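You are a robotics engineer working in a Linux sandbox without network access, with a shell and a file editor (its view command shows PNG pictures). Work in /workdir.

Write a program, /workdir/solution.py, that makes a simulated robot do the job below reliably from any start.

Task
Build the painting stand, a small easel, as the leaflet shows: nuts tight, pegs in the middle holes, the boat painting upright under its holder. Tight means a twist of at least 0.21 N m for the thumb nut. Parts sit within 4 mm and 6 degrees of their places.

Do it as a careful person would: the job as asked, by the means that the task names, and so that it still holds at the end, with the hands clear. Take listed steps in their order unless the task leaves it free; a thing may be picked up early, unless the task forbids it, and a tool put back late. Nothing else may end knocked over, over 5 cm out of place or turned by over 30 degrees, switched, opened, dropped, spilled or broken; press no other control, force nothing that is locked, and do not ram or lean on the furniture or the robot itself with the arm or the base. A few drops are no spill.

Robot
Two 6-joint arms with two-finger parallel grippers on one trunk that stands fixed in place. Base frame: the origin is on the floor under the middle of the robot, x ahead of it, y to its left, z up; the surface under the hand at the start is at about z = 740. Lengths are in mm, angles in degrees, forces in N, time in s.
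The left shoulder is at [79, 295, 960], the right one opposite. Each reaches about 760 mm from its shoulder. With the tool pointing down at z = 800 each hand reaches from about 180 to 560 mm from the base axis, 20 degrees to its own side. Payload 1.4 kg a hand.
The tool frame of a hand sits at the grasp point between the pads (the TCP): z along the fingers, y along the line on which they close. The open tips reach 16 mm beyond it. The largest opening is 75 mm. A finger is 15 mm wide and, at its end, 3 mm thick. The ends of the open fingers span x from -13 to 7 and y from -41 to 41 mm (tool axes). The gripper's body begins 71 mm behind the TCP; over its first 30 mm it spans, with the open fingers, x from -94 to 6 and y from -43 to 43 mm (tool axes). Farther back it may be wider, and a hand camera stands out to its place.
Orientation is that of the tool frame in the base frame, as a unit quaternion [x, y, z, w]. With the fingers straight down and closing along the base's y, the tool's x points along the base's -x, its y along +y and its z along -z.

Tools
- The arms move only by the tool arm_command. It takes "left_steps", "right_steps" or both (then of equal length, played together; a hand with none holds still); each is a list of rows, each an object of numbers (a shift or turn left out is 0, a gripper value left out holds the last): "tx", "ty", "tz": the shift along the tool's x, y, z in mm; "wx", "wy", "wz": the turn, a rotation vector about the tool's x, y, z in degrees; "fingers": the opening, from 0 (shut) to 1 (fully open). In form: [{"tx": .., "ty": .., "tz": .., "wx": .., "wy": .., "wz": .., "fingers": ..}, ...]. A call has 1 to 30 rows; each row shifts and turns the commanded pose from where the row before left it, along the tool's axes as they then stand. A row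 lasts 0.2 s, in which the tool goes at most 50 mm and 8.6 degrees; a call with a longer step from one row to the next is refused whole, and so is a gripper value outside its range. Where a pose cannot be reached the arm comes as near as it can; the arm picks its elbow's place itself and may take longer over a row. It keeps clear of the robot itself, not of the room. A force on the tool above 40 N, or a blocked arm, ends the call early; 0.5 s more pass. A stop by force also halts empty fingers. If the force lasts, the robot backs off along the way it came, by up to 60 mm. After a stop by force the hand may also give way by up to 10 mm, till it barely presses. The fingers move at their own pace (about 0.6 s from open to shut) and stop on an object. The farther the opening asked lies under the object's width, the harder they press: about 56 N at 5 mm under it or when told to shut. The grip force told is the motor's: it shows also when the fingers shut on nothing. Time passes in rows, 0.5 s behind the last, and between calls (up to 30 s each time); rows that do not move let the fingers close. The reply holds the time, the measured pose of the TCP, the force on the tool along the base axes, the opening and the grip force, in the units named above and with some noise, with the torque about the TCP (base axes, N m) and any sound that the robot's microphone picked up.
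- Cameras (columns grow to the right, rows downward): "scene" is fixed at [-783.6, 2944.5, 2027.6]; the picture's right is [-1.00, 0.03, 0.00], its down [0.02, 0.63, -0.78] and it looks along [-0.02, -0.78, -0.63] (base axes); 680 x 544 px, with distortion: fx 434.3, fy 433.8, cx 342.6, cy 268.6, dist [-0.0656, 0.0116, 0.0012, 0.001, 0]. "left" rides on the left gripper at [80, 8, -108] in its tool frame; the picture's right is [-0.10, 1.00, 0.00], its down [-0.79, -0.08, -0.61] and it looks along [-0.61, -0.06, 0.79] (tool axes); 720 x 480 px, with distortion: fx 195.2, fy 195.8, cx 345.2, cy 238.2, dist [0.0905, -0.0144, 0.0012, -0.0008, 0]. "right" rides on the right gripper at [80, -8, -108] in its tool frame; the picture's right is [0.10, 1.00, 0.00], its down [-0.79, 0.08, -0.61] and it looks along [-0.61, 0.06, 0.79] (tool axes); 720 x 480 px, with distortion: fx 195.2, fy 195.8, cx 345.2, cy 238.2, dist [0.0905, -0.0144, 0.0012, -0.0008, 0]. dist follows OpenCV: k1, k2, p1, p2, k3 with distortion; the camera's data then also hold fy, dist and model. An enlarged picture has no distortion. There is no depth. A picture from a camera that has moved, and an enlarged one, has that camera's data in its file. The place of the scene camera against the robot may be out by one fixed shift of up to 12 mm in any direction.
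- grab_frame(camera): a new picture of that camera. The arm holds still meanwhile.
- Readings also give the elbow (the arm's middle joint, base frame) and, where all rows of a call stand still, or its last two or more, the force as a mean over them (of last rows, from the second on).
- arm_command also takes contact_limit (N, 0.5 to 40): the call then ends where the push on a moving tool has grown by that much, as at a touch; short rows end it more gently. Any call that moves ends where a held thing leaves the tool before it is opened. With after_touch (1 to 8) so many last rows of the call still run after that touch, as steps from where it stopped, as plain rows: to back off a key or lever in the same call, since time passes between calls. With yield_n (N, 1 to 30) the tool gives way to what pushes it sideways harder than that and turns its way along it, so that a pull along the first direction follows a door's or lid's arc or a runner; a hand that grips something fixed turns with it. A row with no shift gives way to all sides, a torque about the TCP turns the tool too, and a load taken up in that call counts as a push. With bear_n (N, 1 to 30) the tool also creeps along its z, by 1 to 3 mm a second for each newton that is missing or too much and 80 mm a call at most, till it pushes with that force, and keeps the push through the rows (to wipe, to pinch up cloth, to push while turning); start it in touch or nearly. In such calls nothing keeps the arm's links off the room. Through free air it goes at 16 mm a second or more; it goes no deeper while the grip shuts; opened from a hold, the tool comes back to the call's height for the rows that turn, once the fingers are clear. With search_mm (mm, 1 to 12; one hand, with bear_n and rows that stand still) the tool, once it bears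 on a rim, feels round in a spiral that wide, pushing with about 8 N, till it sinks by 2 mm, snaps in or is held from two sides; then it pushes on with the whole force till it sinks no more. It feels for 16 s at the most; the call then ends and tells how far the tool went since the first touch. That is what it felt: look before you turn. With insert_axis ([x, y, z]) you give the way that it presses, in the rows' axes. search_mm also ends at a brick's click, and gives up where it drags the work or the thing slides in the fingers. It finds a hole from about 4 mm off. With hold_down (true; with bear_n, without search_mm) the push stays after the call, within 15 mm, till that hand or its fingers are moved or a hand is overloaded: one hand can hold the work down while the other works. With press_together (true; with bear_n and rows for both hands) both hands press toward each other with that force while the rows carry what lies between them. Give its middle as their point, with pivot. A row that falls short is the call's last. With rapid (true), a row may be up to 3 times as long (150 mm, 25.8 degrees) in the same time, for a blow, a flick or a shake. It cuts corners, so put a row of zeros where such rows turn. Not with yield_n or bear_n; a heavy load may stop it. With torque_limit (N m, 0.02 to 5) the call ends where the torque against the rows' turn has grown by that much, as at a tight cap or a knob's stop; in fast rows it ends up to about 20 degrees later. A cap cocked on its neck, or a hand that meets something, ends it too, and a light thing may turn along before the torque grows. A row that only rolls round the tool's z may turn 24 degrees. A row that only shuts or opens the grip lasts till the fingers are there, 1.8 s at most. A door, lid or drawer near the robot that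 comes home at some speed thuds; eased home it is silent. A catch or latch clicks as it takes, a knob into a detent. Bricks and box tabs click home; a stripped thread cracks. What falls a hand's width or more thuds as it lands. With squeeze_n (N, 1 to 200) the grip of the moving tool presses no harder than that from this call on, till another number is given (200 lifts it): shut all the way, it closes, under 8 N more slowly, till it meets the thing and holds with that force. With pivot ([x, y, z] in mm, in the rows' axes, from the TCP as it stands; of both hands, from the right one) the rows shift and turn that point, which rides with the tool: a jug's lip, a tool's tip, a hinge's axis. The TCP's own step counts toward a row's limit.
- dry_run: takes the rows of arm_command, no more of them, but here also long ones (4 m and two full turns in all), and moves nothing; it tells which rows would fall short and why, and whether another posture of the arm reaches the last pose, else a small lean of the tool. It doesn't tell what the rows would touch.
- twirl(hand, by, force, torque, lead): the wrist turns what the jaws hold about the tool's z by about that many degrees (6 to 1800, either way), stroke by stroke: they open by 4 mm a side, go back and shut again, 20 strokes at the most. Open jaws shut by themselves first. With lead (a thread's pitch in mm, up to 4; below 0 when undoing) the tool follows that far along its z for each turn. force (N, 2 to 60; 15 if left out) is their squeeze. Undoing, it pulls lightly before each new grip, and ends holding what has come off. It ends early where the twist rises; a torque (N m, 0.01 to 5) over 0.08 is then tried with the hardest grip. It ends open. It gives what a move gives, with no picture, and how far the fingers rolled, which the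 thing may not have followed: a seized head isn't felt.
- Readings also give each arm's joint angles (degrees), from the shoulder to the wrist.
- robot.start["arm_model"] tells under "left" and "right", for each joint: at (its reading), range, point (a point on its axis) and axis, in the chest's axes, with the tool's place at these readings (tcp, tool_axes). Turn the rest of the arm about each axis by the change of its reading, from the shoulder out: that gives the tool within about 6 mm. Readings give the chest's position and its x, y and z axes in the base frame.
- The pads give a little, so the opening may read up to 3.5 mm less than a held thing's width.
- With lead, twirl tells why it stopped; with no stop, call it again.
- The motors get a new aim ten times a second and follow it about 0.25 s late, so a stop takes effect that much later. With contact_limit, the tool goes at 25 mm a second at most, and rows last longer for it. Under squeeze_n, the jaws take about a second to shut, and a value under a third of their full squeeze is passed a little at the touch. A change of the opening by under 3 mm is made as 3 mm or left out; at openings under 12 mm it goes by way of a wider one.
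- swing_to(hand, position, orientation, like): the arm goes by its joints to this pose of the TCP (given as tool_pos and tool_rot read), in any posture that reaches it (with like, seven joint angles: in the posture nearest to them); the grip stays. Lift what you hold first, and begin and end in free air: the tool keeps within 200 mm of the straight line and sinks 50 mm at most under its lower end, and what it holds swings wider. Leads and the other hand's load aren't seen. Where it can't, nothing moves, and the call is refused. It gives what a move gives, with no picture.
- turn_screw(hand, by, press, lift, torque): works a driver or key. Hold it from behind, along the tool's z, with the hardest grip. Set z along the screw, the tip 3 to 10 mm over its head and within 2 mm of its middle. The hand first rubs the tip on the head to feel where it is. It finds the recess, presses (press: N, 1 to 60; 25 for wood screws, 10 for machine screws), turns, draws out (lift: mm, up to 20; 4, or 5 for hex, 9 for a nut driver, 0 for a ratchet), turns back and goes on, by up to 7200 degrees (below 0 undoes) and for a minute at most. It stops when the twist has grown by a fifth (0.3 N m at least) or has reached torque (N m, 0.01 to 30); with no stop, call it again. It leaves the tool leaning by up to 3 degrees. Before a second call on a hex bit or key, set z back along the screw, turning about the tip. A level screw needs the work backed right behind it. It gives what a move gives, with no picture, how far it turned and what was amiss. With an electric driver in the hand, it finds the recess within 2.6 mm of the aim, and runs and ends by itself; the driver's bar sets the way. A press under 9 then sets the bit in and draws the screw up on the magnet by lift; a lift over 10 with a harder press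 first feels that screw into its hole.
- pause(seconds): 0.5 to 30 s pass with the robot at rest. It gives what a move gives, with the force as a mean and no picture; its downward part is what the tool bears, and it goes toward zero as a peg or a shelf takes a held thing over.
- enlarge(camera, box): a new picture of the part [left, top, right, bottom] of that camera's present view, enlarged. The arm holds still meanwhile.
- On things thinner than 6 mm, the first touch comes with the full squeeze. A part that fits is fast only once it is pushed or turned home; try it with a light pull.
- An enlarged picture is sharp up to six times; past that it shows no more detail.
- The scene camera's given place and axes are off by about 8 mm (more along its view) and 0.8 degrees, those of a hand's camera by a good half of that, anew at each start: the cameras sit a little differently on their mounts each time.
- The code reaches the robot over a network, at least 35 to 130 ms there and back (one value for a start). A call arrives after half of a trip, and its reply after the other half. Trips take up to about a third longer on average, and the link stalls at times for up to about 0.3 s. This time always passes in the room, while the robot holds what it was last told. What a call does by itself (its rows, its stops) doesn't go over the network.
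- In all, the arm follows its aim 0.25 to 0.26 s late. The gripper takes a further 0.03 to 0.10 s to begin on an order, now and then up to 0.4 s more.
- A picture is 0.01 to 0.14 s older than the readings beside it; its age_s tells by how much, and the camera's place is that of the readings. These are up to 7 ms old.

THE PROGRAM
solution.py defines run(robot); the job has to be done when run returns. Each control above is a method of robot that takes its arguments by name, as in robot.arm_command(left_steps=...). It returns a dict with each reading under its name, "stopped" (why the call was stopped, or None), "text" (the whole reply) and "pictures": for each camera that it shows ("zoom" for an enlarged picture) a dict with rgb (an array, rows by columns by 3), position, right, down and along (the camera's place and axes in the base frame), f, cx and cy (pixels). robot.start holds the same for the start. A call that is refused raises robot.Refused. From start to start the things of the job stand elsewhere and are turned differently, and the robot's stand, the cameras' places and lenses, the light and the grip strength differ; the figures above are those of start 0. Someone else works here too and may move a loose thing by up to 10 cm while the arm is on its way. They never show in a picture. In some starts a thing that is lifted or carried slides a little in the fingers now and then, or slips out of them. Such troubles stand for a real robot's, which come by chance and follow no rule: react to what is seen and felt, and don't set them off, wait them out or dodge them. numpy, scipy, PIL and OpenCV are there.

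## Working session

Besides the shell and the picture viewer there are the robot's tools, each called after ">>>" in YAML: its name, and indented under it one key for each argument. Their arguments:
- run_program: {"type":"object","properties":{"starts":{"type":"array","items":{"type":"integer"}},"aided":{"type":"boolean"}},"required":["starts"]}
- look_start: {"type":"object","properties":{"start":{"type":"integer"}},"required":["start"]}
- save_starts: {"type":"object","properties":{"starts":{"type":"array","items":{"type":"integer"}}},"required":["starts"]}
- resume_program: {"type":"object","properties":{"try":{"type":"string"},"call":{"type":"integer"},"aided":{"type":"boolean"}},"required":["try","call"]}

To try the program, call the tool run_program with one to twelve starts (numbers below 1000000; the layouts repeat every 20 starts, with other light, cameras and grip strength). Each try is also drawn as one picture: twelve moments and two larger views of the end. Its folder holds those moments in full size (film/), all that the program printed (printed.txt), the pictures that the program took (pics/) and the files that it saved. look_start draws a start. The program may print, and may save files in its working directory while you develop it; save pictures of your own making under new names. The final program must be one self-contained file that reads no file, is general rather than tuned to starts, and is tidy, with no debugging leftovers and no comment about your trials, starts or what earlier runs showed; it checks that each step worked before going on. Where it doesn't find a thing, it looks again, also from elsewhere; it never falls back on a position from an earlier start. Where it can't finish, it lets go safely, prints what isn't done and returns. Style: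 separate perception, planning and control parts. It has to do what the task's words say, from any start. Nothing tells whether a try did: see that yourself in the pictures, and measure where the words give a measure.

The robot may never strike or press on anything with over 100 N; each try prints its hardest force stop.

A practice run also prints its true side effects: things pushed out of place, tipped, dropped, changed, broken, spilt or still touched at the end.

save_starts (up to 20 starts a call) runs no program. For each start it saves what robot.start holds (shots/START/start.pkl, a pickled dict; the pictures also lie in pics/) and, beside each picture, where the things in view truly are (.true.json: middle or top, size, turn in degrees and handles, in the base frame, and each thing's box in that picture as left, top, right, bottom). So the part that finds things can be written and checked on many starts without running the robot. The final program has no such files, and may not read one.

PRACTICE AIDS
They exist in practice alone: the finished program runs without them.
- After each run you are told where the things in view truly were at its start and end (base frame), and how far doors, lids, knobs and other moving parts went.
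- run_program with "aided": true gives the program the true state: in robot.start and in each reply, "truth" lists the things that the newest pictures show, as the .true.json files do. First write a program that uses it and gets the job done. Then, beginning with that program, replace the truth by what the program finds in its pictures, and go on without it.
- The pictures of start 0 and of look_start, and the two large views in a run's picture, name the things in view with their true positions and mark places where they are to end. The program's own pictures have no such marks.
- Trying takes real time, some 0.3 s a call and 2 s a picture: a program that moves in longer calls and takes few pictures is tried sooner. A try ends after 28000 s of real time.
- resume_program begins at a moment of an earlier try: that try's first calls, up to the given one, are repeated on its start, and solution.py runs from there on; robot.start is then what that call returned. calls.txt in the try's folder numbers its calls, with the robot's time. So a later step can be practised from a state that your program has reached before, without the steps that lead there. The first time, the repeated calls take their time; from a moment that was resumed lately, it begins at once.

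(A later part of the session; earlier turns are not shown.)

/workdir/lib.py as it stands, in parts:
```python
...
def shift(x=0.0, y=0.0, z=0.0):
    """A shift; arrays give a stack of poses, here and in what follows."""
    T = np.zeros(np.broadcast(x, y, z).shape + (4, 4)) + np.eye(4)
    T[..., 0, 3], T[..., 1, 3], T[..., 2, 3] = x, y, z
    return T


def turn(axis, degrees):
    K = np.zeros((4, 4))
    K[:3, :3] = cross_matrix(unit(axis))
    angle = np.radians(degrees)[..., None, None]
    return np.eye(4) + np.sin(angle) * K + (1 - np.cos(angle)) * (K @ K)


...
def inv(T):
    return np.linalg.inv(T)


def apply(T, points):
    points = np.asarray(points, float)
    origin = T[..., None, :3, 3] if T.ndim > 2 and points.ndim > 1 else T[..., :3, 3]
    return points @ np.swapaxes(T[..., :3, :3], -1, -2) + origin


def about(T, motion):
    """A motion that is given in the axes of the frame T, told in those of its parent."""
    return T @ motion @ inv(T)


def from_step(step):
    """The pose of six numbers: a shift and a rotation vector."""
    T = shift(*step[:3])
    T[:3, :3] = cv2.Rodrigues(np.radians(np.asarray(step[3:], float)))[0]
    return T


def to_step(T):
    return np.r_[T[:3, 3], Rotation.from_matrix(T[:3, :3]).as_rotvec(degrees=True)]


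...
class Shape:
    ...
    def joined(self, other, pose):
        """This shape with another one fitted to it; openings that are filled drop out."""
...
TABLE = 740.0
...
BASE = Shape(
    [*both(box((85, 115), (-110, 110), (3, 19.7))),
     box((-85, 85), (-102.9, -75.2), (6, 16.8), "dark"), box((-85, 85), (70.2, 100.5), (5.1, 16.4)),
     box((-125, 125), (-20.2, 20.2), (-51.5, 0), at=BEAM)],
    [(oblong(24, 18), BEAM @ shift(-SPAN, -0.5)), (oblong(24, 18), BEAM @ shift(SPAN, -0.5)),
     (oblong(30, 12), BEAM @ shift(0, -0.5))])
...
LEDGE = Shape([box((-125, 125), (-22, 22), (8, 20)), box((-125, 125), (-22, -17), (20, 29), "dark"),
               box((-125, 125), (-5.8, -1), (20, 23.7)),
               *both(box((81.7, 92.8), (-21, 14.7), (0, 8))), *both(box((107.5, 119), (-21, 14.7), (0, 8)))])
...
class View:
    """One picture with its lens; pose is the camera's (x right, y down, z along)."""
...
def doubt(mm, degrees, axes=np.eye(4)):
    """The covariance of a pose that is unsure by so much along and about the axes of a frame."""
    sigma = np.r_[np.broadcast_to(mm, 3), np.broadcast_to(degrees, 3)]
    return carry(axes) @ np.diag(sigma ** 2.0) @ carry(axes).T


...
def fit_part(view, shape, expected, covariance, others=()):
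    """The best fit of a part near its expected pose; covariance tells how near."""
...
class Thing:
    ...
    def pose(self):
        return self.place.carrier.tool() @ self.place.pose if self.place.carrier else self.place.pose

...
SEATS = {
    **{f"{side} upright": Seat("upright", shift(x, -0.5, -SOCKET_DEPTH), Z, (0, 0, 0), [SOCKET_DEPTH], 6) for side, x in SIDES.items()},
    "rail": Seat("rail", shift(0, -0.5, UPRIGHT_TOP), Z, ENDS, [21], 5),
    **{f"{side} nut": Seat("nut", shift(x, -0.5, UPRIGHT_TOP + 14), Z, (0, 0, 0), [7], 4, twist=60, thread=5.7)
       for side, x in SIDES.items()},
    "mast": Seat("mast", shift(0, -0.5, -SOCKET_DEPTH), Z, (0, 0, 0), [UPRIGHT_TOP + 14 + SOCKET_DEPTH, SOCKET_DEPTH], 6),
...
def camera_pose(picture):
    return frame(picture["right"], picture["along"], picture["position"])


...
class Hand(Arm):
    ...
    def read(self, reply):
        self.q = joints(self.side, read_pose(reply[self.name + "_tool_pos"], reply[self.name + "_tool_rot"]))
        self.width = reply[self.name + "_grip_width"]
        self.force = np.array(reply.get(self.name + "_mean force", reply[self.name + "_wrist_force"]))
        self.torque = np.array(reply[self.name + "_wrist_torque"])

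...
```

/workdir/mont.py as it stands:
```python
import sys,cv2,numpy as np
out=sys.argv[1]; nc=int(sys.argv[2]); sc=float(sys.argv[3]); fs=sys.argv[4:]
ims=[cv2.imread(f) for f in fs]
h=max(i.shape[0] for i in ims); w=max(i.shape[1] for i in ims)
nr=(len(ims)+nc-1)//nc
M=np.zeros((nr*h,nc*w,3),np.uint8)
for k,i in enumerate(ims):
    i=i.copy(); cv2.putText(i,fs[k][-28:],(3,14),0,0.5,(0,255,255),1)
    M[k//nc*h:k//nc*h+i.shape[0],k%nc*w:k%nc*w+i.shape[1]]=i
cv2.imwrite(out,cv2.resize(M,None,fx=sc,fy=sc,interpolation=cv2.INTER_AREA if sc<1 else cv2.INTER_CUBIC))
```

View /workdir/v/a.png

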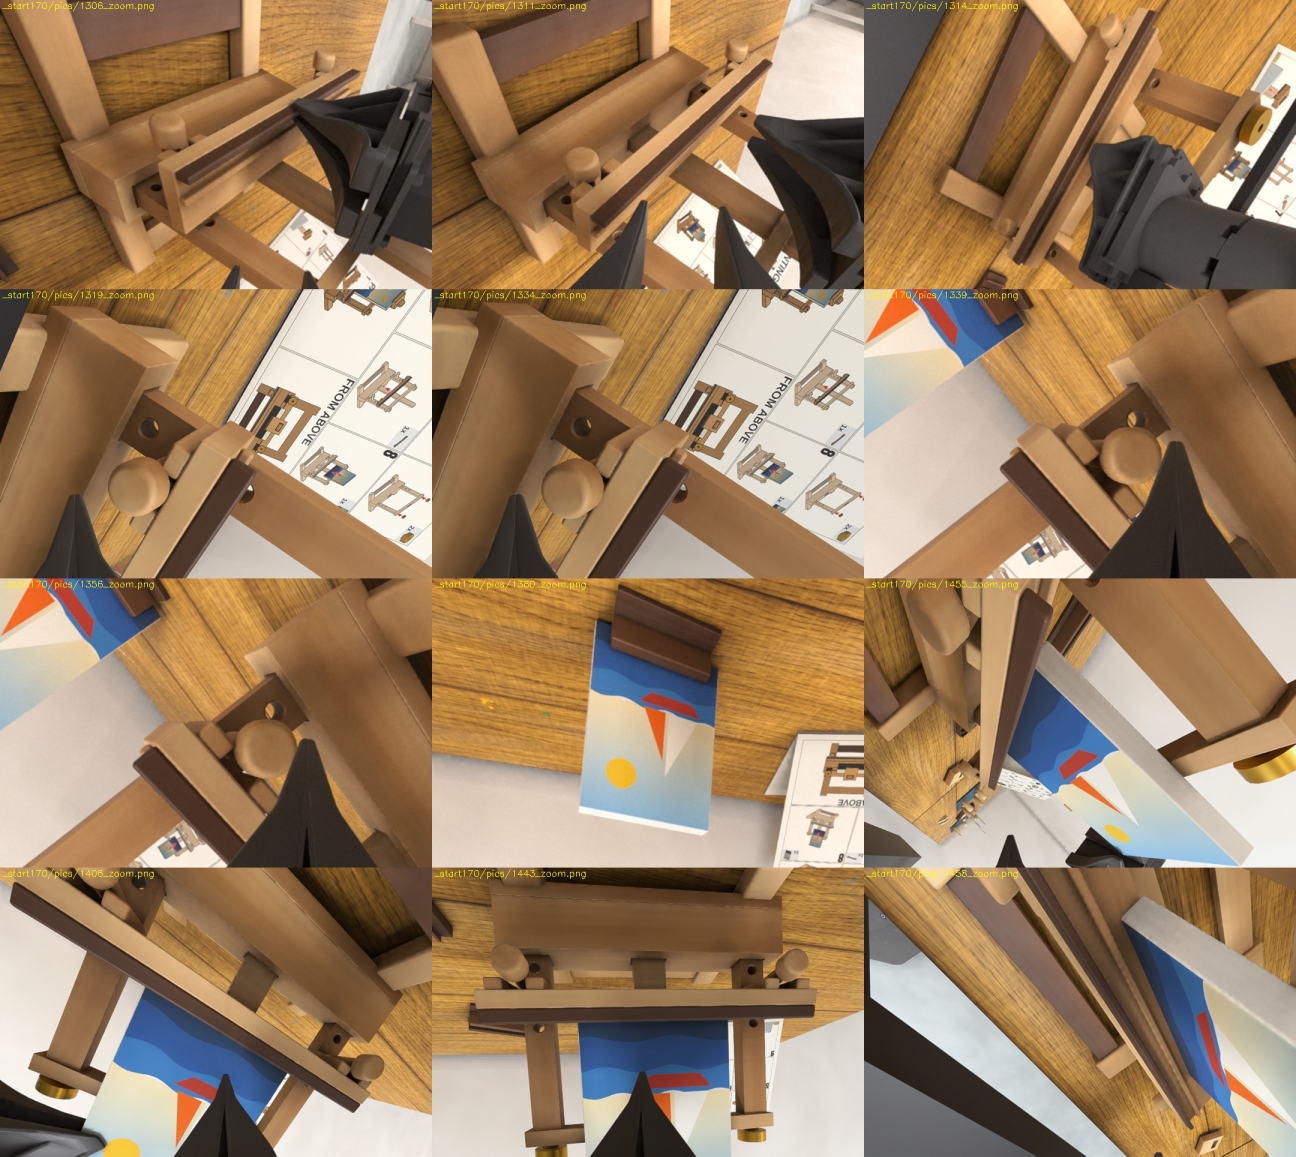

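```bash
cd /workdir && P=runs/077_start170/pics; python3 mont.py v/a.png 2 0.9 $P/1275_zoom.png $P/1306_zoom.png $P/1311_zoom.png $P/1360_zoom.png; python3 mont.py v/a.png 2 0.9 $P/1275_zoom.png $P/1306_zoom.png $P/1311_zoom.png $P/1443_zoom.png; sed -n '205,240p' solution.py; sed -n '/^def grasps/,/^def spread/p' solution.py
```

```text
def stick(width, depth, levels):
    """A bar along z; levels are (z, how much narrower it is there on each side)."""
    return Solid(np.vstack([oblong(width - 2 * less, depth - 2 * less) + z * Z for z, less in levels]))


def both(solid):
    return [solid, Solid(solid.corners * (-1, 1, 1), solid.tone)]


BASE = Shape(
    [*both(box((85, 115), (-110, 110), (3, 19.7))),
     box((-85, 85), (-102.9, -75.2), (6, 16.8), "dark"), box((-85, 85), (70.2, 100.5), (5.1, 16.4)),
     box((-125, 125), (-20.2, 20.2), (-51.5, 0), at=BEAM)],
    [(oblong(24, 18), BEAM @ shift(-SPAN, -0.5)), (oblong(24, 18), BEAM @ shift(SPAN, -0.5)),
     (oblong(30, 12), BEAM @ shift(0, -0.5))])
UPRIGHT = Shape([stick(24, 18, [(0, 1.5), (2.5, 0), (190, 0)]), rod(2.9, (190, 211), "steel", 12)],
                [(ring(4.1, 12), turn(Z, face) @ shift(0, -9, z) @ FRONT) for z in (50, 75, 100) for face in (0, 180)])
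RAIL = Shape([box((-118, 118), (-12, 12), (0, 14))],
             [(ring(4.7, 12), shift(x, 0, 14)) for x in (-SPAN, SPAN)] + [(oblong(30.5, 13.6), shift(z=14))])
NUT = Shape([rod(14, (4, 14), "brass", 20), rod(8, (0, 4), "brass", 12)], [(ring(3, 12), face) for face in (shift(z=14), DOWN)])
MAST = Shape([stick(30, 12, [(0, 3), (6, 0), (304, 0), (310, 3)])])
PEG = Shape([rod(10, (0, 11.6)), rod(6.1, (11.6, 58)), rod(4.1, (58, 75), sides=12)])
LEDGE = Shape([box((-125, 125), (-22, 22), (8, 20)), box((-125, 125), (-22, -17), (20, 29), "dark"),
               box((-125, 125), (-5.8, -1), (20, 23.7)),
               *both(box((81.7, 92.8), (-21, 14.7), (0, 8))), *both(box((107.5, 119), (-21, 14.7), (0, 8)))])
PAINTING = Shape([box((-65, 65), (-8, 8), (0, 180), "canvas")])
HOLDER = Shape([box((-28, 28), (-26, 26), (7, 22.6)), box((-28, 28), (-26, -21), (0, 7), "dark"),
                box((-28, 28), (21, 26), (0, 7))], [(oblong(31, 12.6), shift(0, 11, 22.6))])
PEG_REST = Shape([box((-50, 50), (-18, 18), (0, 11.5), "dark"),
                  *(rib for x in (21.4, 36.6) for rib in both(box((x, x + 3), (-18, 18), (11.5, 17.8), "dark")))])
PAINTING_REST = Shape([box((-50, 50), (-40, 40), (0, 5.5), "dark"),
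                       *(box((-50, 50), (9.5 * s, 20.5 * s), (5.5, 30), "dark") for s in (-1, 1))])
LEAFLET = Shape([Solid([(x, y, z) for x in (-210, 210) for y, z in ((-96, 0), (38, 265), (96, 0))], "paper")])

LYING = turn(X, -90)                             # the length along y, the front up
def grasps(kind):
    """All ways to hold a part: (tool poses in its frame, widths, merits)."""
    rows = {
        "base": lambda: pinches(Y, 40.4, along(X, (0, -25, 25), -16 * Z), depths=(4,), at=BEAM),
        "upright": lambda: [row for z in (110, 90, 130, 150, 172) for axis, width, merit in ((X, 24, 0), (Y, 18, -4))
                            for row in pinches(axis, width, [z * Z], merit - abs(z - 105) / 25)],
        "mast": lambda: pinches(X, 30, along(Z, (235, 260, 285, 200, 155))) + pinches(Y, 12, along(Z, (260, 155)), -4),
        "rail": lambda: pinches(Y, 24, along(X, (0, 45), 9.5 * Z), depths=(7, 10, 11.5, 13)) + pinches(Z, 14, along(X, (0, 45), 7 * Z), -4),
        "ledge": lambda: (pinches(Y, 5, along(X, (0, -45, 45, -80, 80), (0, -19.5, 26)), depths=(11, 12.5))
                          + pinches(Y, 44, along(X, (0, -45, 45), 14 * Z), 3)
                          + pinches(Y, 44, along(X, (-70, 0, 70), 10.5 * Z), -4, depths=(12.5,))
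                          + [row for y, z, width in ((15, 14, 12), (-19.5, 18.5, 21))
                             for row in pinches(Z, width, along(X, (-50, 50), (0, y, z)), -6, depths=(7,), step=15)]),
        "painting": lambda: pinches(Y, 16, [(x, 0, z) for z in (166, 145, 120, 90) for x in (-50, 50)] + [(0, 0, 166)], depths=(5,)),
        "holder": lambda: pinches(X, 56, along(Y, (-8, -17, 2), 15 * Z), step=5) + pinches(Y, 52, [15 * Z], step=5),
        "peg": lambda: ([row for row in pinches(X, 20, along(Z, (2, 4)), depths=(7, 10, 12))    # short of the ribs of its rest
                         if apply(row[0], FINGER_ENDS)[:, 2].max() < 10.5]
                        + [row for row in pinches(X, 12.2, along(Z, (24, 32)), -2) if not grazes(PEG, shift(z=-3) @ row[0], 12.2)]),
        "nut": lambda: ([row for yaw in (0, 10, 20)
                         for z, merit, depths in ((9.5, 0, (10, 12.5)), (11.3, -2.5, (12.5,)), (7, -2.5, (12.5,)))
                         for row in pinches(X, 28, [z * Z], merit, depths, turn(Z, yaw), step=47 / 6)]
                        + pinches(Z, 14, along(X, (-4, 4), 7 * Z), -6, depths=(12.5,), step=15)),
    }[kind.name]()
    rows = [(same @ tool, width, merit) for same in kind.alike[:6] for tool, width, merit in rows]
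    return tuple(np.array(column, float) for column in zip(*rows))


def spread(width):
```

View /workdir/v/a.png

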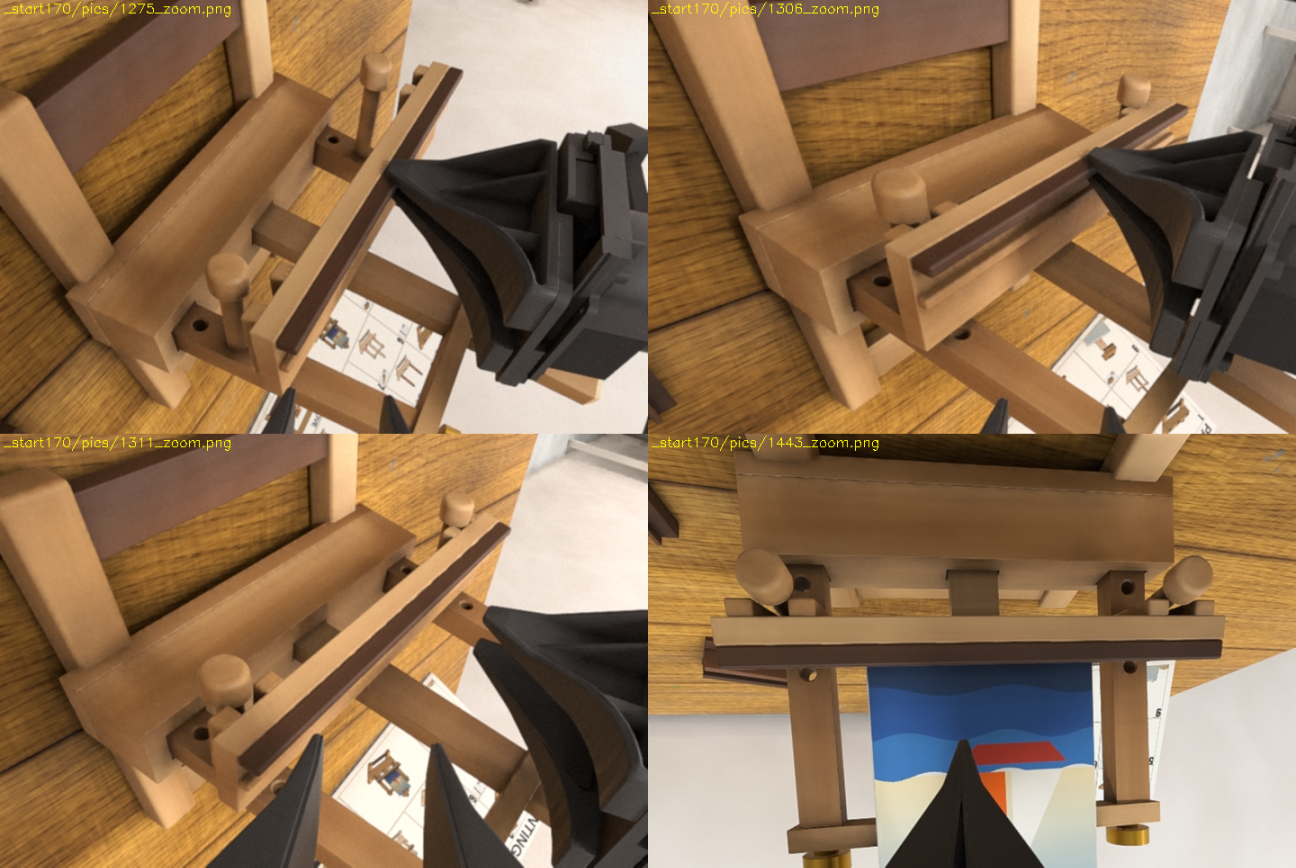

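```bash
cd /workdir && sed -n '380,604p' solution.py
```

```text
# How each material shows: log brightness, yellowness and warmth, against pale wood.
TONES = {"wood": (0, 0, 0), "dark": (-1.1, -0.15, -0.1), "brass": (0, 0.7, 0.7),
         "steel": (-0.4, 0, -0.45), "canvas": (0.1, 0, -0.7), "robot": (-1.3, 0, -0.55),
         "table": (-0.3, 0.28, 0.45), "room": (0, 0, -0.5), "paper": (0.2, 0, -0.45), "sea": (-0.4, -0.1, -1.6)}
CONTRAST = np.array([0.22, 0.07, 0.16])
SPREAD_OF_TONES = np.array([0.35, 0.11, 0.2], np.float32)


class View:
    """One picture with its lens; pose is the camera's (x right, y down, z along)."""

    def __init__(self, picture, pose):
        self.rgb, self.pose = picture["rgb"], pose
        self.f = np.array([picture["f"], picture.get("fy", picture["f"])], float)
        self.centre = np.array([picture["cx"], picture["cy"]], float)
        self.dist = np.array(picture.get("dist", np.zeros(5)), float)
        self.size = np.array(self.rgb.shape[1::-1])
        soft = cv2.GaussianBlur(self.rgb.astype(np.float32), (0, 0), 0.8)
        r, g, b = np.log(soft + 8).transpose(2, 0, 1)
        self.tones = np.dstack([(r + 2 * g + b) / 4, 2 * g - r - b, r - b])

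    def project(self, points):
        """Pixels of points given in the base frame; far outside for what the lens cannot see."""
        local = apply(inv(self.pose), points)
        depth = np.maximum(local[..., 2], 1e-3)
        x, y = local[..., 0] / depth, local[..., 1] / depth
        k1, k2, p1, p2, k3 = self.dist
        r2 = np.minimum(x * x + y * y, 4.0)
        gain = 1 + r2 * (k1 + r2 * (k2 + r2 * k3))
        u = x * gain + 2 * p1 * x * y + p2 * (r2 + 2 * x * x)
        v = y * gain + p1 * (r2 + 2 * y * y) + 2 * p2 * x * y
        return np.clip(np.stack([u, v], -1) * self.f + self.centre, -1e4, 1e4)

    def rays(self, pixels):
        lens = np.array([[self.f[0], 0, self.centre[0]], [0, self.f[1], self.centre[1]], [0, 0, 1]])
        flat = cv2.undistortPoints(np.reshape(pixels, (-1, 1, 2)).astype(float), lens, self.dist)[:, 0]
        return np.c_[flat, np.ones(len(flat))] @ self.pose[:3, :3].T

    def shows(self, pixels, border=3):
        return ((pixels > border) & (pixels < self.size - 1 - border)).all(-1)

    def sample(self, pixels):
        pixels = pixels.astype(np.float32)
        return cv2.remap(self.tones, pixels[..., 0], pixels[..., 1], cv2.INTER_LINEAR,
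                         borderMode=cv2.BORDER_REPLICATE)


def trace(bodies, eye, rays):
    """What rays meet first among (shape, pose) bodies: (share of the ray, tone, material)."""
    with np.errstate(divide="ignore", invalid="ignore"):
        ground = eye + rays * ((TABLE - eye[2]) / rays[:, 2])[:, None]
    on_table = (rays[:, 2] < 0) & (ground[:, 0] > 100) & (ground[:, 0] < 900)
    material = np.where(on_table, "table", "room").astype(object)
    nearest, shade = np.full(len(rays), np.inf), np.zeros(len(rays))
    for shape, pose in bodies:
        share, solid, normal = shape.cast(apply(inv(pose), eye), rays @ pose[:3, :3])
        hit = share < nearest
        nearest[hit] = share[hit]
        material[hit] = [shape.solids[i].tone for i in solid[hit]]
        shade[hit] = 0.5 * (normal[hit] @ pose[2, :3] - 1)
    tone = np.array([TONES[name] for name in material], float).reshape(-1, 3)
    return nearest, tone + np.outer(shade, [1, 0, -0.15]), material


class Outline:
    """Points on the edges of a part that a view should show, with the step of tone due there."""

    def __init__(self, view, shape, pose, others=(), spacing=7.0):
        self.view = view
        eye = view.pose[:3, 3]
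        a, b, n0, n1 = shape.edges.transpose(1, 0, 2)
        to_eye = apply(inv(pose), eye) - (a + b) / 2
        sees0, sees1 = (n0 * to_eye).sum(1) > 0, (n1 * to_eye).sum(1) > 0
        opening = np.arange(len(a)) >= shape.first_opening
        rounded = ((n0 * n1).sum(1) > 0.85) & ~opening
        shown = np.where(rounded, sees0 != sees1, sees0 | sees1)
        shown[opening] = ((n0 * to_eye).sum(1) > 0.25 * np.linalg.norm(to_eye, axis=1))[opening]
        length = np.linalg.norm(view.project(apply(pose, a)) - view.project(apply(pose, b)), axis=1)
        counts = np.where(shown & (length > 1), np.clip(np.round(length / spacing), 1, 90), 0).astype(int)
        edge = np.repeat(np.arange(len(a)), counts)
        share = (np.arange(len(edge)) - np.repeat(np.cumsum(counts) - counts, counts) + 0.5) / counts[edge]
        local = a[edge] + (b - a)[edge] * share[:, None]
        points = apply(pose, local)
        pixels = view.project(points)
        along = view.project(apply(pose, local + (b - a)[edge] * 1e-3)) - pixels
        along /= np.linalg.norm(along, axis=1, keepdims=True) + 1e-12
        normal = np.c_[-along[:, 1], along[:, 0]]
        keep = np.flatnonzero(view.shows(pixels))
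        step = np.zeros((0, 3))
        if len(keep):
            rays = np.vstack([points[keep] - eye, view.rays(pixels[keep] + 2 * normal[keep]),
                              view.rays(pixels[keep] - 2 * normal[keep])])
            reach, tone, material = trace([(shape, pose), *others], eye, rays)
            reach, tone, material = reach.reshape(3, -1), tone.reshape(3, -1, 3), material.reshape(3, -1)
            step = tone[1] - tone[2]
            step[opening[edge[keep]]] = (0.9, 0, 0)
            free = (1 - reach[0]) * np.linalg.norm(rays[:len(keep)], axis=1) < 0.8
            free &= np.abs(step).sum(1) > 1e-3
            hidden = material == "robot"
            free &= hidden[1] != hidden[2] if shape.solids[0].tone == "robot" else ~hidden.any(0)
            keep, step = keep[free], step[free] / CONTRAST
        self.local, self.pixels, self.normal, self.along = local[keep], pixels[keep], normal[keep], along[keep]
        self.step, edge = step, edge[keep]
        self.share = np.minimum(length[edge] / spacing, 1) / (1 + np.bincount(edge)[edge] / 8)

    def evidence(self, reach):
        """How much like the due edge the picture is at whole pixels to either side of each point."""
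        offsets = np.arange(-reach - 3, reach + 4)
        line = self.pixels[:, None] + offsets[:, None] * self.normal[:, None]
        profile = sum(self.view.sample(line + k * self.along[:, None]) for k in (-2.5, -0.8, 0.8, 2.5))
        profile /= 4 * CONTRAST
        near, wide = profile[:, 4:-2] - profile[:, 2:-4], profile[:, 6:] - profile[:, :-6]
        due = np.linalg.norm(self.step, axis=1)[:, None]
        size = np.linalg.norm(near, axis=2)
        agrees = (near * self.step[:, None]).sum(2) / (size * due + 1e-9)
        trust = np.clip(due / 2.5, 0, 0.9)
        lasting = np.clip((near * wide).sum(2) / (size * size + 1e-9), 0.2, 1.3)
        return size, size * lasting * (1 - trust + trust * np.clip(agrees + 0.2, 0, 1))

    def peaks(self, reach):
        """Likely edges beside each point: (offsets in pixels, weights from 0 to 1)."""
        size, worth = self.evidence(reach + 1)
        before, here, after = size[:, :-2], size[:, 1:-1], size[:, 2:]
        weight = np.where((here > before) & (here >= after), worth[:, 1:-1] ** 2, 0)
        offset = np.arange(-reach, reach + 1) + (after - before) / (2 * (2 * here - before - after) + 1e-9)
        best = np.argsort(-weight, axis=1)[:, :4]
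        weight = np.take_along_axis(weight, best, 1)
        weight = weight / (weight + 1) * (weight / (weight[:, :1] + 1e-9)) ** 0.5
        return np.clip(np.take_along_axis(offset, best, 1), -reach - 1, reach + 1), weight


class Fit:
    """A part's pose as a picture tells it. information is about steps of the pose in its own
    frame; found is the share of the due edge points that the picture shows."""

    def __init__(self, pose, information, found, count):
        self.pose, self.information, self.found, self.count = pose, information, found, count


def carry(T):
    """The matrix that tells a small step of a frame as a step of its parent frame."""
    R = T[:3, :3]
    return np.block([[R, math.radians(1) * cross_matrix(T[:3, 3]) @ R], [np.zeros((3, 3)), R]])


def doubt(mm, degrees, axes=np.eye(4)):
    """The covariance of a pose that is unsure by so much along and about the axes of a frame."""
    sigma = np.r_[np.broadcast_to(mm, 3), np.broadcast_to(degrees, 3)]
    return carry(axes) @ np.diag(sigma ** 2.0) @ carry(axes).T


def polish(view, shape, pose, expected, covariance, others, reaches):
    """Draw the part's edges onto the nearest fitting ones of the picture."""
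    stiffness = np.linalg.inv(covariance)
    fit = Fit(pose, np.zeros((6, 6)), 0.0, 0)
    for reach in reaches:
        outline = Outline(view, shape, pose, others)
        if len(outline.pixels) < 8:
            break
        offsets, weights = outline.peaks(reach)
        slopes = np.stack([((view.project(apply(pose @ from_step(nudge), outline.local)) - outline.pixels)
                            * outline.normal).sum(1) for nudge in np.eye(6) * 0.02], 1) / 0.02
        strayed = to_step(inv(expected) @ pose)
        finest = max(0.8, reach / 8, 0.3 * view.f[0] / np.linalg.norm(apply(pose, outline.local) - view.pose[:3, 3], axis=1).mean())
        step = np.zeros(6)
        for width in np.geomspace(reach / 2, finest, 8):
            misses = offsets - (slopes @ step)[:, None]
            belief = weights * np.exp(-0.5 * (misses / width) ** 2)
            support = belief.max(1)
            belief /= belief.sum(1, keepdims=True) + 0.15
            belief *= outline.share[:, None] / width ** 2
            information = slopes.T * belief.sum(1) @ slopes
            step = np.linalg.solve(information + stiffness,
                                   slopes.T @ (belief * offsets).sum(1) - stiffness @ strayed)
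        pose = pose @ from_step(step)
        due = np.clip(np.linalg.norm(outline.step, axis=1) / 2.5, 0.2, 1) * outline.share ** 0.7
        fit = Fit(pose, information, float(support @ due / due.sum()), len(support))
    return fit


def slides(view, shape, pose, others, reach, count):
    """The poses, slid across the picture by up to reach pixels, whose outlines lie best on edges."""
    outline = Outline(view, shape, pose, others, spacing=9.0)
    if len(outline.pixels) < 8:
        return []
    coarse = max(1.5, reach / 14)
    tones = cv2.resize(view.tones / CONTRAST.astype(np.float32), None, fx=1 / coarse, fy=1 / coarse,
                       interpolation=cv2.INTER_AREA)
    n = int(reach / coarse) + 1
    slopes = [np.pad(cv2.Sobel(tones, -1, dx, 1 - dx) / 4, ((n + 1,) * 2, (n + 1,) * 2, (0, 0))) for dx in (1, 0)]
    score = np.zeros((2 * n + 1, 2 * n + 1))
    for (u, v), normal, step in zip(((outline.pixels + 0.5) / coarse).astype(int) + 1, outline.normal, outline.step):
        patch = np.s_[v:v + 2 * n + 1, u:u + 2 * n + 1]
        due = np.linalg.norm(step)
        seen = (slopes[0][patch] * normal[0] + slopes[1][patch] * normal[1]) @ (step / due)
        score += np.tanh(np.maximum(seen, -0.3 * seen) / 1.5) * min(due / 2.5, 1)
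    rows, cols = np.nonzero(score == ndimage.maximum_filter(score, 3))
    centre = apply(pose, outline.local.mean(0))
    pixel = view.project(centre)
    depth = (centre - view.pose[:3, 3]) @ view.pose[:3, 2]
    poses = []
    for k in np.argsort(-score[rows, cols])[:count]:
        here, there = view.rays([pixel, pixel + (np.array([cols[k], rows[k]]) - n) * coarse])
        poses.append(shift(*(there - here) * depth) @ pose)
    return poses


def fit_part(view, shape, expected, covariance, others=()):
    """The best fit of a part near its expected pose; covariance tells how near."""
    spread = np.sqrt(np.linalg.eigvalsh((carry(shift(*-shape.middle)) @ covariance
                                         @ carry(shift(*-shape.middle)).T)[:3, :3])[-1])
    distance = np.linalg.norm(apply(expected, shape.middle) - view.pose[:3, 3])
    reach = float(np.clip(2.5 * spread * view.f[0] / distance, 4, 110))
    starts = [expected] + (slides(view, shape, expected, others, reach, 3) if reach > 6 else [])
    first = int(np.clip(reach / 2, 5, 16))
    stiffness = np.linalg.inv(covariance)

    def merit(fit):
        strayed = to_step(inv(expected) @ fit.pose)
        return fit.found - 0.003 * strayed @ stiffness @ strayed

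    best = max((polish(view, shape, start, expected, covariance, others, (first, 5)) for start in starts), key=merit)
    return polish(view, shape, best.pose, expected, covariance, others, (4, 3))
```

```bash
cd /workdir && sed -n '/^class Scene/,/^# Planning: free postures/p' solution.py | sed -n '1,150p'
```

```text
class Scene:
    def __init__(self, arms):
        self.estimator = Estimator(arms)
        self.things, self.lost, self.table_rim = [], [], None

    def named(self, name):
        return [thing for thing in self.things if thing.kind.name == name]

    def bodies(self, but=()):
        return [(thing.shape, thing.pose) for thing in self.things if thing not in but]

    def obstacles(self, but=()):
        """The bodies, and the room in which a lost thing that is tall may now stand."""
        return self.bodies(but) + [(Shape([box((-170, 170), (-170, 170), (0, thing.height + 6))]), shift(*thing.middle[:2], TABLE))
                                   for thing in self.lost if thing.height]

    def add(self, thing):
        self.things.append(thing)
        self.estimator.track(thing.place)

    def remove(self, thing):
        self.things.remove(thing)
        self.estimator.forget(thing.place)

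    def lose(self, thing):
        """A thing is not where it was believed to be; it has to be looked for."""
        self.put(thing, thing.pose, doubt(0, 0))
        self.remove(thing)
        self.lost.append(thing)

    def put(self, thing, pose, covariance, carrier=None):
        self.estimator.forget(thing.place)
        thing.place = Place(pose, covariance, carrier)
        self.estimator.track(thing.place)

    def loosen(self, thing, covariance):
        """It may have shifted by so much since it was last seen."""
        self.estimator.loosen(thing.place, covariance)

    def see_fingers(self, shot):
        """Learn from a picture of its own fingers how a camera sits."""
        fit = fit_part(shot, gripper(shot.widths[shot.arm])[0], shot.tools[shot.arm], doubt(4, 0.8))
        if fit.found > 0.4:
            self.estimator.update(shot, {Place(np.eye(4), doubt(0, 0), shot.arm): fit})

    def fit(self, shot, thing, wider=0):
        shot.refresh()
        covariance = self.estimator.expected(shot, thing.place) + doubt(0.5, 0.3, shift(*thing.shape.middle)) + wider
        others = [(other.shape, other.place.pose_in(shot)) for other in self.things if other is not thing]
        return fit_part(shot, thing.shape, thing.place.pose_in(shot), covariance, shot.robot + others)

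    def sight(self, shot, *things, least=0.4):
        """Correct the places of things by a picture; one that does not show where due is sought
        a little farther off. Returns whether the picture shows them all."""
        fits = {}
        for thing in things:
            fit = self.fit(shot, thing)
            enough = least - 0.1 * min(fit.count / 400, 1)
            if fit.count >= 40 and fit.found < enough:
                wider = wider_doubt(thing)
                refit = self.fit(shot, thing, wider)
                if refit.count >= 40 and refit.found > max(enough + 0.05, fit.found + 0.15):
                    self.loosen(thing, wider)
                    fit = refit
            if fit.count >= 12 and fit.found >= enough:
                fits[thing.place] = fit
                thing.sightings += 1
        if fits:
            self.estimator.update(shot, fits)
        return len(fits) == len(things)

    def slid_far(self, shot, thing):
        """Seek a long part that is held all along its own length. Returns whether it clearly shows far from its place."""
        way, found = np.eye(3)[thing.shape.size.argmax()], {}
        if thing.shape.size.max() < 200:
            return False
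        for mm in range(-96, 97, 12):
            fit = fit_part(shot, thing.shape, thing.place.pose_in(shot) @ shift(*way * mm), in_fingers(thing, 4, 2), shot.robot)
            found[mm] = fit.found * min(fit.count / 50, 1)
        best = max(found, key=found.get)
        if found[best] < 2 * max(found[-12], found[0], found[12], 0.14):
            return False
        self.put(thing, thing.place.pose @ shift(*way * best), in_fingers(thing, 5, 3), thing.place.carrier)
        return True

    def upside_down(self, shot, nut):
        """Whether a nut clearly shows its boss on the other side than believed; if so, it is turned over."""
        poses = [nut.place.pose, nut.place.pose @ shift(z=18) @ DOWN]
        fits = [fit_part(shot, NUT, shot.tools[nut.place.carrier] @ pose, doubt(2.5, 2, shift(z=9)), shot.robot) for pose in poses]
        believed, turned = ((fit.found - 0.35) * fit.count for fit in fits)
        if turned < max(believed, 10) + (1 if poses[0][2, 2] < -0.7 else 8):     # a boss that points away shows well
            return False
        self.put(nut, poses[1], doubt(2.5, 2, shift(z=9)), nut.place.carrier)
        return True

    def hunt(self, thing, shots, rng, starts=30):
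        """Seek a part that has come to rest askew somewhere near its place, in several shots at once.
        Returns whether they show it."""
        middle, best, most = shift(*thing.shape.middle), None, 0.35
        for shot in shots:
            shot.refresh()
        for _ in range(starts):
            pose, covariance = thing.pose @ about(middle, from_step(rng.normal(0, (8, 9, 9, 10, 3, 3)))), doubt(6, (6, 3, 3), middle)
            founds = []
            for shot in rng.choice(shots, len(shots), replace=False).tolist() * 2:
                fit = fit_part(shot, thing.shape, pose, covariance, shot.robot + self.bodies(but=(thing,)))
                founds.append(fit.found)
                if fit.found > 0.3:
                    pose, covariance = fit.pose, np.linalg.inv(np.linalg.inv(covariance) + 0.02 * fit.information) + doubt(1.5, 1, middle)
                elif max(founds) < 0.3:
                    break
            if len(founds) == 2 * len(shots) and np.mean(founds[len(shots):]) > most:
                best, most = pose, np.mean(founds[len(shots):])
        if best is not None:
            self.put(thing, best, doubt(2.5, 2, middle))
        return best is not None and sum(self.sight(shot, thing) for shot in shots) > 1

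    def best_shots(self, shots, thing):
        """Those of the shots that show most of a thing, the largest picture of it first."""
        worth = {}
        for shot in shots:
            points = apply(thing.pose, thing.shape.skin)
            pixels = shot.project(points)
            shown = cv2.remap(shot.materials["open"], pixels[None].astype(np.float32), None, cv2.INTER_LINEAR).mean()
            if shown > 0.5:
                worth[shot] = shown ** 2 * shot.f[0] / np.linalg.norm(points.mean(0) - shot.pose[:3, 3])
        return sorted(worth, key=worth.get, reverse=True)

    def crowds(self, thing):
        """Whether a thing would lie inside one that is known."""
        inner = apply(thing.pose, (thing.shape.skin + thing.shape.middle) / 2)
        return any((other.shape.distance(apply(inv(other.pose), inner), 5) < 1).mean() > 0.15
                   for other in self.things if other.kind.name != thing.kind.name + " rest")

    def may_lean(self, thing):
        """Whether a low thing lies so near to a known one that it may be propped on that."""
        points = apply(thing.pose, thing.shape.skin)
        return not thing.height and any(other.shape.distance(apply(inv(other.pose), points), 25).min() < 20 for other in self.things)

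    def borne_out(self, shot, thing):
        """How well a shot shows a supposed thing; less so if others would hide most of it."""
        fit = self.fit(shot, thing)
        return fit.found * min(2 * fit.count / (len(Outline(shot, thing.shape, thing.pose, shot.robot).pixels) + 1), 1)

    def guesses(self, chart, kind, rest, mm):
        """(score, thing) for the free places whose colours suit a kind in one of its rests, the best first."""
        for score, spot in chart.candidates(signs(kind, rest), kind.period(kind.rests[rest])):
            pose = spot @ kind.rests[rest]
            thing = Thing(kind, pose, on_table(pose, mm, 14 if kind.shape is NUT else 4))
            if score > 0.2 and not self.crowds(thing) and self.best_shots(chart.views, thing):
```

```bash
cd /workdir && cat > dev/ledge_fit.py <<'E'
import sys; exec(open('/workdir/dev/off.py').read())
def view_of(p):
    d=json.load(open(p[:-3]+'json')); d['rgb']=np.array(Image.open(p).convert('RGB'))
    return View(d,camera_pose(d))
E_=BASE
for n,s in SEATS.items():
    if n=='ledge': break
    E_=E_.joined(s.kind.shape,s.sag@s.pose)
L=SEATS['ledge']; HOME=L.sag@L.pose
def easel_in(v,pose,rng):
    best=None
    for k in range(14):
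        T=v.pose@from_step(rng.normal(0,(4,4,4,2,2,2))*(k>0))@inv(v.pose)
        f=fit_part(v,E_,T@pose,doubt(10,3,inv(pose)@shift(*apply(pose,(0,0,100)))),[(LEDGE,T@pose@HOME)])
        f=fit_part(v,E_,f.pose,doubt(3,2,shift(0,0,100)),[(LEDGE,f.pose@HOME)])
        if best is None or f.found>best.found: best=f
    return best
if __name__=='__main__':
    run,x,y,yaw=sys.argv[1],*map(float,sys.argv[2:5]); pose=shift(x,y,TABLE)@turn(Z,yaw); rng=np.random.default_rng(0)
    for n in sys.argv[5:]:
        v=view_of(f'/workdir/runs/{run}/pics/{n}_zoom.png'); e=easel_in(v,pose,rng)
        out=[]
        for dy,tilt in ((0,0),(-4,-6),(-4,-12)):
            start=e.pose@HOME@shift(0,dy)@about(shift(0,22,8),turn(X,tilt))
            f=fit_part(v,LEDGE,start,doubt(2.5,2,shift(*LEDGE.middle)),[(E_,e.pose)])
            f=fit_part(v,LEDGE,f.pose,doubt(2.5,4,shift(*LEDGE.middle)),[(E_,e.pose)])
            st=to_step(inv(e.pose@HOME@shift(*LEDGE.middle))@f.pose@shift(*LEDGE.middle))
            out.append(f'{f.found:.2f} {np.round(st,1).tolist()}')
        print(n,f'easel {e.found:.2f}',' | '.join(out))
E
cd dev && OMP_NUM_THREADS=1 python3 ledge_fit.py 077_start170 350 -57 -84 1303 1306 1311 1314 1342 1443
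```

```text
1303 easel 0.38 0.45 [-2.9, 4.3, 0.0, 4.4, -0.4, 0.8] | 0.43 [0.7, -2.9, 6.6, 4.2, -1.0, 0.2] | 0.43 [0.7, -2.9, 6.6, 4.2, -1.0, 0.3]
1306 easel 0.37 0.36 [-1.0, -2.9, 5.5, 3.7, -0.8, 0.3] | 0.36 [-1.0, -3.0, 5.6, 3.7, -0.8, 0.2] | 0.25 [2.8, -4.9, 0.5, -11.1, -1.3, -0.4]
1311 easel 0.34 0.49 [-1.0, -1.8, 3.6, -5.2, -1.5, -0.5] | 0.49 [-1.0, -1.8, 3.6, -5.2, -1.5, -0.5] | 0.49 [-5.0, 1.9, -1.7, -12.9, -0.7, 1.1]
1314 easel 0.41 0.47 [0.3, -2.3, 2.3, -4.9, -0.9, -0.4] | 0.47 [0.3, -2.4, 2.4, -4.9, -1.0, -0.4] | 0.47 [0.3, -2.4, 2.4, -4.9, -0.9, -0.4]
1342 easel 0.46 0.47 [0.3, -2.0, 2.5, -4.4, -1.1, -0.8] | 0.47 [0.3, -2.1, 2.6, -4.4, -1.2, -0.9] | 0.47 [0.3, -2.1, 2.6, -4.4, -1.2, -0.9]
1443 easel 0.36 0.54 [0.4, -2.7, 5.0, -7.9, -0.1, 0.0] | 0.54 [0.4, -2.7, 5.0, -7.9, -0.1, 0.0] | 0.53 [0.4, -2.7, 4.9, -8.1, -0.1, 0.0]
```

```bash
cd /workdir && grep -n "#D" src/85_build.py | cut -c1-230; awk '/CP ledge/{f=1} /CP left peg pressed/{f=0} f' runs/075_start152/log.txt | cut -c1-170 | head -50
```

```text
142:            print('    wiggle',radius,self.offset(hand.load,seat,home)@BEAM[:3,:3],round(hand.force@self.way(seat),1)) if VERB[0] else 0  #D
159:            print('   ',self.offset(hand.load,seat,home)@BEAM[:3,:3],force,hand.force@self.easel.pose[:3,:3]@BEAM[:3,:3]) if VERB[0]>1 else 0  #D
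200:                print('  pushed',round(out,1),'astray'*int(until < 10 and self.astray(thing, seat, home)))  #D
205:                    print('  watched',round(out,1),'astray'*int(until < 10 and self.astray(thing, seat, home)))  #D
220:            print('  centre',(self.offsets(hand.load, seat, home)@BEAM[:3,:3]).ravel())  #D
239:        print('   gap',round(fit.found,2),(inv(fit.pose @ stud) @ nut.pose)[:3, 3],round(self.out(nut,seat,seat.pose),1),round(hand.force@self.way(seat)))  #D
311:                print('   strokes', len(free), _, len(tools), hand.name)  #D
341:        print('   twists',round(free,2),(100*np.array(twists[2:])).round().astype(int).tolist())  #D
361:        print('result', thing.kind.name, self.offset(thing,seat,home)@BEAM[:3,:3], to_step(inv(self.easel.pose @ home) @ thing.pose)[3:])  #D
448:        print('  shoved', hand.name, ((hand.tool()[:3,3]-(self.easel.pose @ tool)[:3,3])@(self.easel.pose@BEAM)[:3,:3]), hand.tool()[:3,2])  #D
CP ledge call=1014 t=1594
  s123 l base 0.37/563 [ 1.   2.7 -2.1  0.1  0.3 -0. ] x4 
  shoved left [ 4.9 -4.5 -3.4] [ 0.8  0.1 -0.7]
  s124 l base 0.42/561 [ 0.8  0.2 -0.1 -0.9  0.2 -0.1] x13 
CP left press call=1035 t=1619
  s125 r base 0.39/562 [-2.8 -0.5  0.6  0.4  0.1 -0.3] x2 
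  shoved right [ 3.7 -0.4 -2.8] [ 0.7 -0.1 -0.7]
  s126 r base 0.37/584 [ 0.1  1.3  0.4 -0.6 -0.1 -0.1] x7 
CP right press call=1055 t=1648
  s127 r painting 0.65/214 [ 4.3  0.9  1.3  0.3 -0.1 -0.5] x2 
[1058] take painting right m=11.2 last=True at [ 496. -371.  895.] z=[ 1.  6. -8.] w=16.0 skew=0
  s128 r painting 0.59/195 [ 0.1  0.7 -1.  -0.9 -0.1  0.4] x5 
  s129 r painting* 0.92/117 [-3.  -0.9  2.2 -0.2 -0.2  0.3] x2 
  width 15.2
  s130 r painting* 0.81/120 [-1.2  0.3 -0.2  0.2  0.7 -0. ] x0 
  s131 r base 0.43/438 [ 0.9 -0.8  0.7 -0.2 -0.1  0.7] painting* 0.85/99 [-0.2  0.5 -0.4  0.3  0.1  0.1] x3 
  s132 l base 0.43/1136 [-1.2 -2.8  0.5  0.1  0.3  0.1] painting* 0.61/124 [ 0.3 -1.4 -0.5 -0.5 -0.5  0.9] x8 
  s133 l base 0.46/958 [-1.7  0.3  0.8  0.6  0.1  0.3] painting* 0.75/180 [-1.  -0.1 -0.4  0.2 -0.3  0.1] x10 
    [-0.2 -0.1 12.6] 0 [ 0.2 -0.7 -0.8]
    [ 8.9 -1.6  2. ] 2 [0.1 1.5 0.1]
    [ 1.2  0.7 -0.5] 1 [-1.4 -1.4 -0.6]
    [-0.7 -0.1 -0.8] 0 [ 0.6  1.1 -0.6]
    [-0.3  0.2 -1.3] 2 [0.4 1.6 1.5]
    [ 0.2  0.1 -2. ] 3 [0.8 1.1 1.4]
  s134 r painting* 0.77/121 [ 1.  -0.   0.3  0.1 -0.4 -0.4] x1 
  s135 r base 0.37/456 [ 1.6  0.2 -0.9 -0.5 -0.5  0. ] painting* 0.81/97 [ 0.1 -0.2 -0.5 -0.1 -0.   0.1] x2 
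  pushed -1.3 
  s136 l base 0.47/1112 [-1.6 -0.3  0.5  0.4  0.4  0.2] painting* 0.78/157 [-1.   0.4  1.1  0.   0.4  0.5] x4 
  s137 l base 0.45/1131 [ 0.5  0.   0.4  0.  -0.4 -0.3] painting* 0.75/120 [ 0.4  1.  -0.5  0.3 -0.  -0.3] x9 
  centre [ 0.4  1.7 -0.8  0.4  1.5 -0.8]
  s138 l base 0.45/1145 [-0.6  1.1  0.  -0.  -0.2  0. ] painting 0.72/128 [-0.7  1.8 -0.3  0.6 -0.6 -0.9] x1 
  s139 l base 0.51/1154 [-0.4 -0.1 -0.2  0.1  0.5  0.2] painting 0.76/162 [ 0.2 -0.4  0.1 -0.3  0.6  1. ] x8 
result painting [ 0.8  1.7 -0.6] [ 0.5 -0.3 -0.3]
CP painting call=1112 t=1732
[1112] take holder right m=6.4 last=True at [ 369. -418.  763.] z=[ 6. -4. -7.] w=56.0 skew=0
  s140 r holder 0.62/320 [ 2.1  1.6 -0.4  0.2  0.1 -0.4] x1 
  colours 0.60
  s141 r holder* 0.57/263 [-0.1  1.3  0.8  0.3 -0.   0.1] x0 
  width 55.0
  s142 r holder* 0.67/263 [ 0.1 -0.5  0.  -0.7 -0.1 -0.1] x0 
  s143 r base 0.65/230 [ 2.5  0.4 -2.   0.5 -0.5 -0.5] holder* 0.66/226 [ 0.   0.  -0.  -0.1 -0.  -0. ] x4 
  s144 l base 0.36/243 [-1.1 -5.9  0.7 -2.   1.7 -0.4] holder* 0.57/129 [ 1.7 -5.3 -1.   0.2  0.   0. ] x43 
  s145 l base 0.49/359 [-1.3  2.6 -1.9  1.6 -1.2 -0.6] holder* 0.60/145 [-2.2  2.9 -1.1 -0.4  0.  -0.5] x69 
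    [-0.3  0.1 39.2] 0 [-0.8  1.   1.8]
    [ 0.3 -0.9 34.4] 0 [-1.6  1.3  1.7]
    [ 0.3  0.1 31.1] 0 [-2.5  1.   1.8]
    [ 0.2 -0.  24.9] 0 [-0.9  2.4  1.4]
    [-0.2 -0.1 15.7] 0 [-0.9  0.9  1.2]
    [ 0.1 -0.3  2.7] 0 [-5.8  5.4  5.9]
    [ 0.3 -0.7  1.6] 0 [-1.9  1.7  2.5]
```

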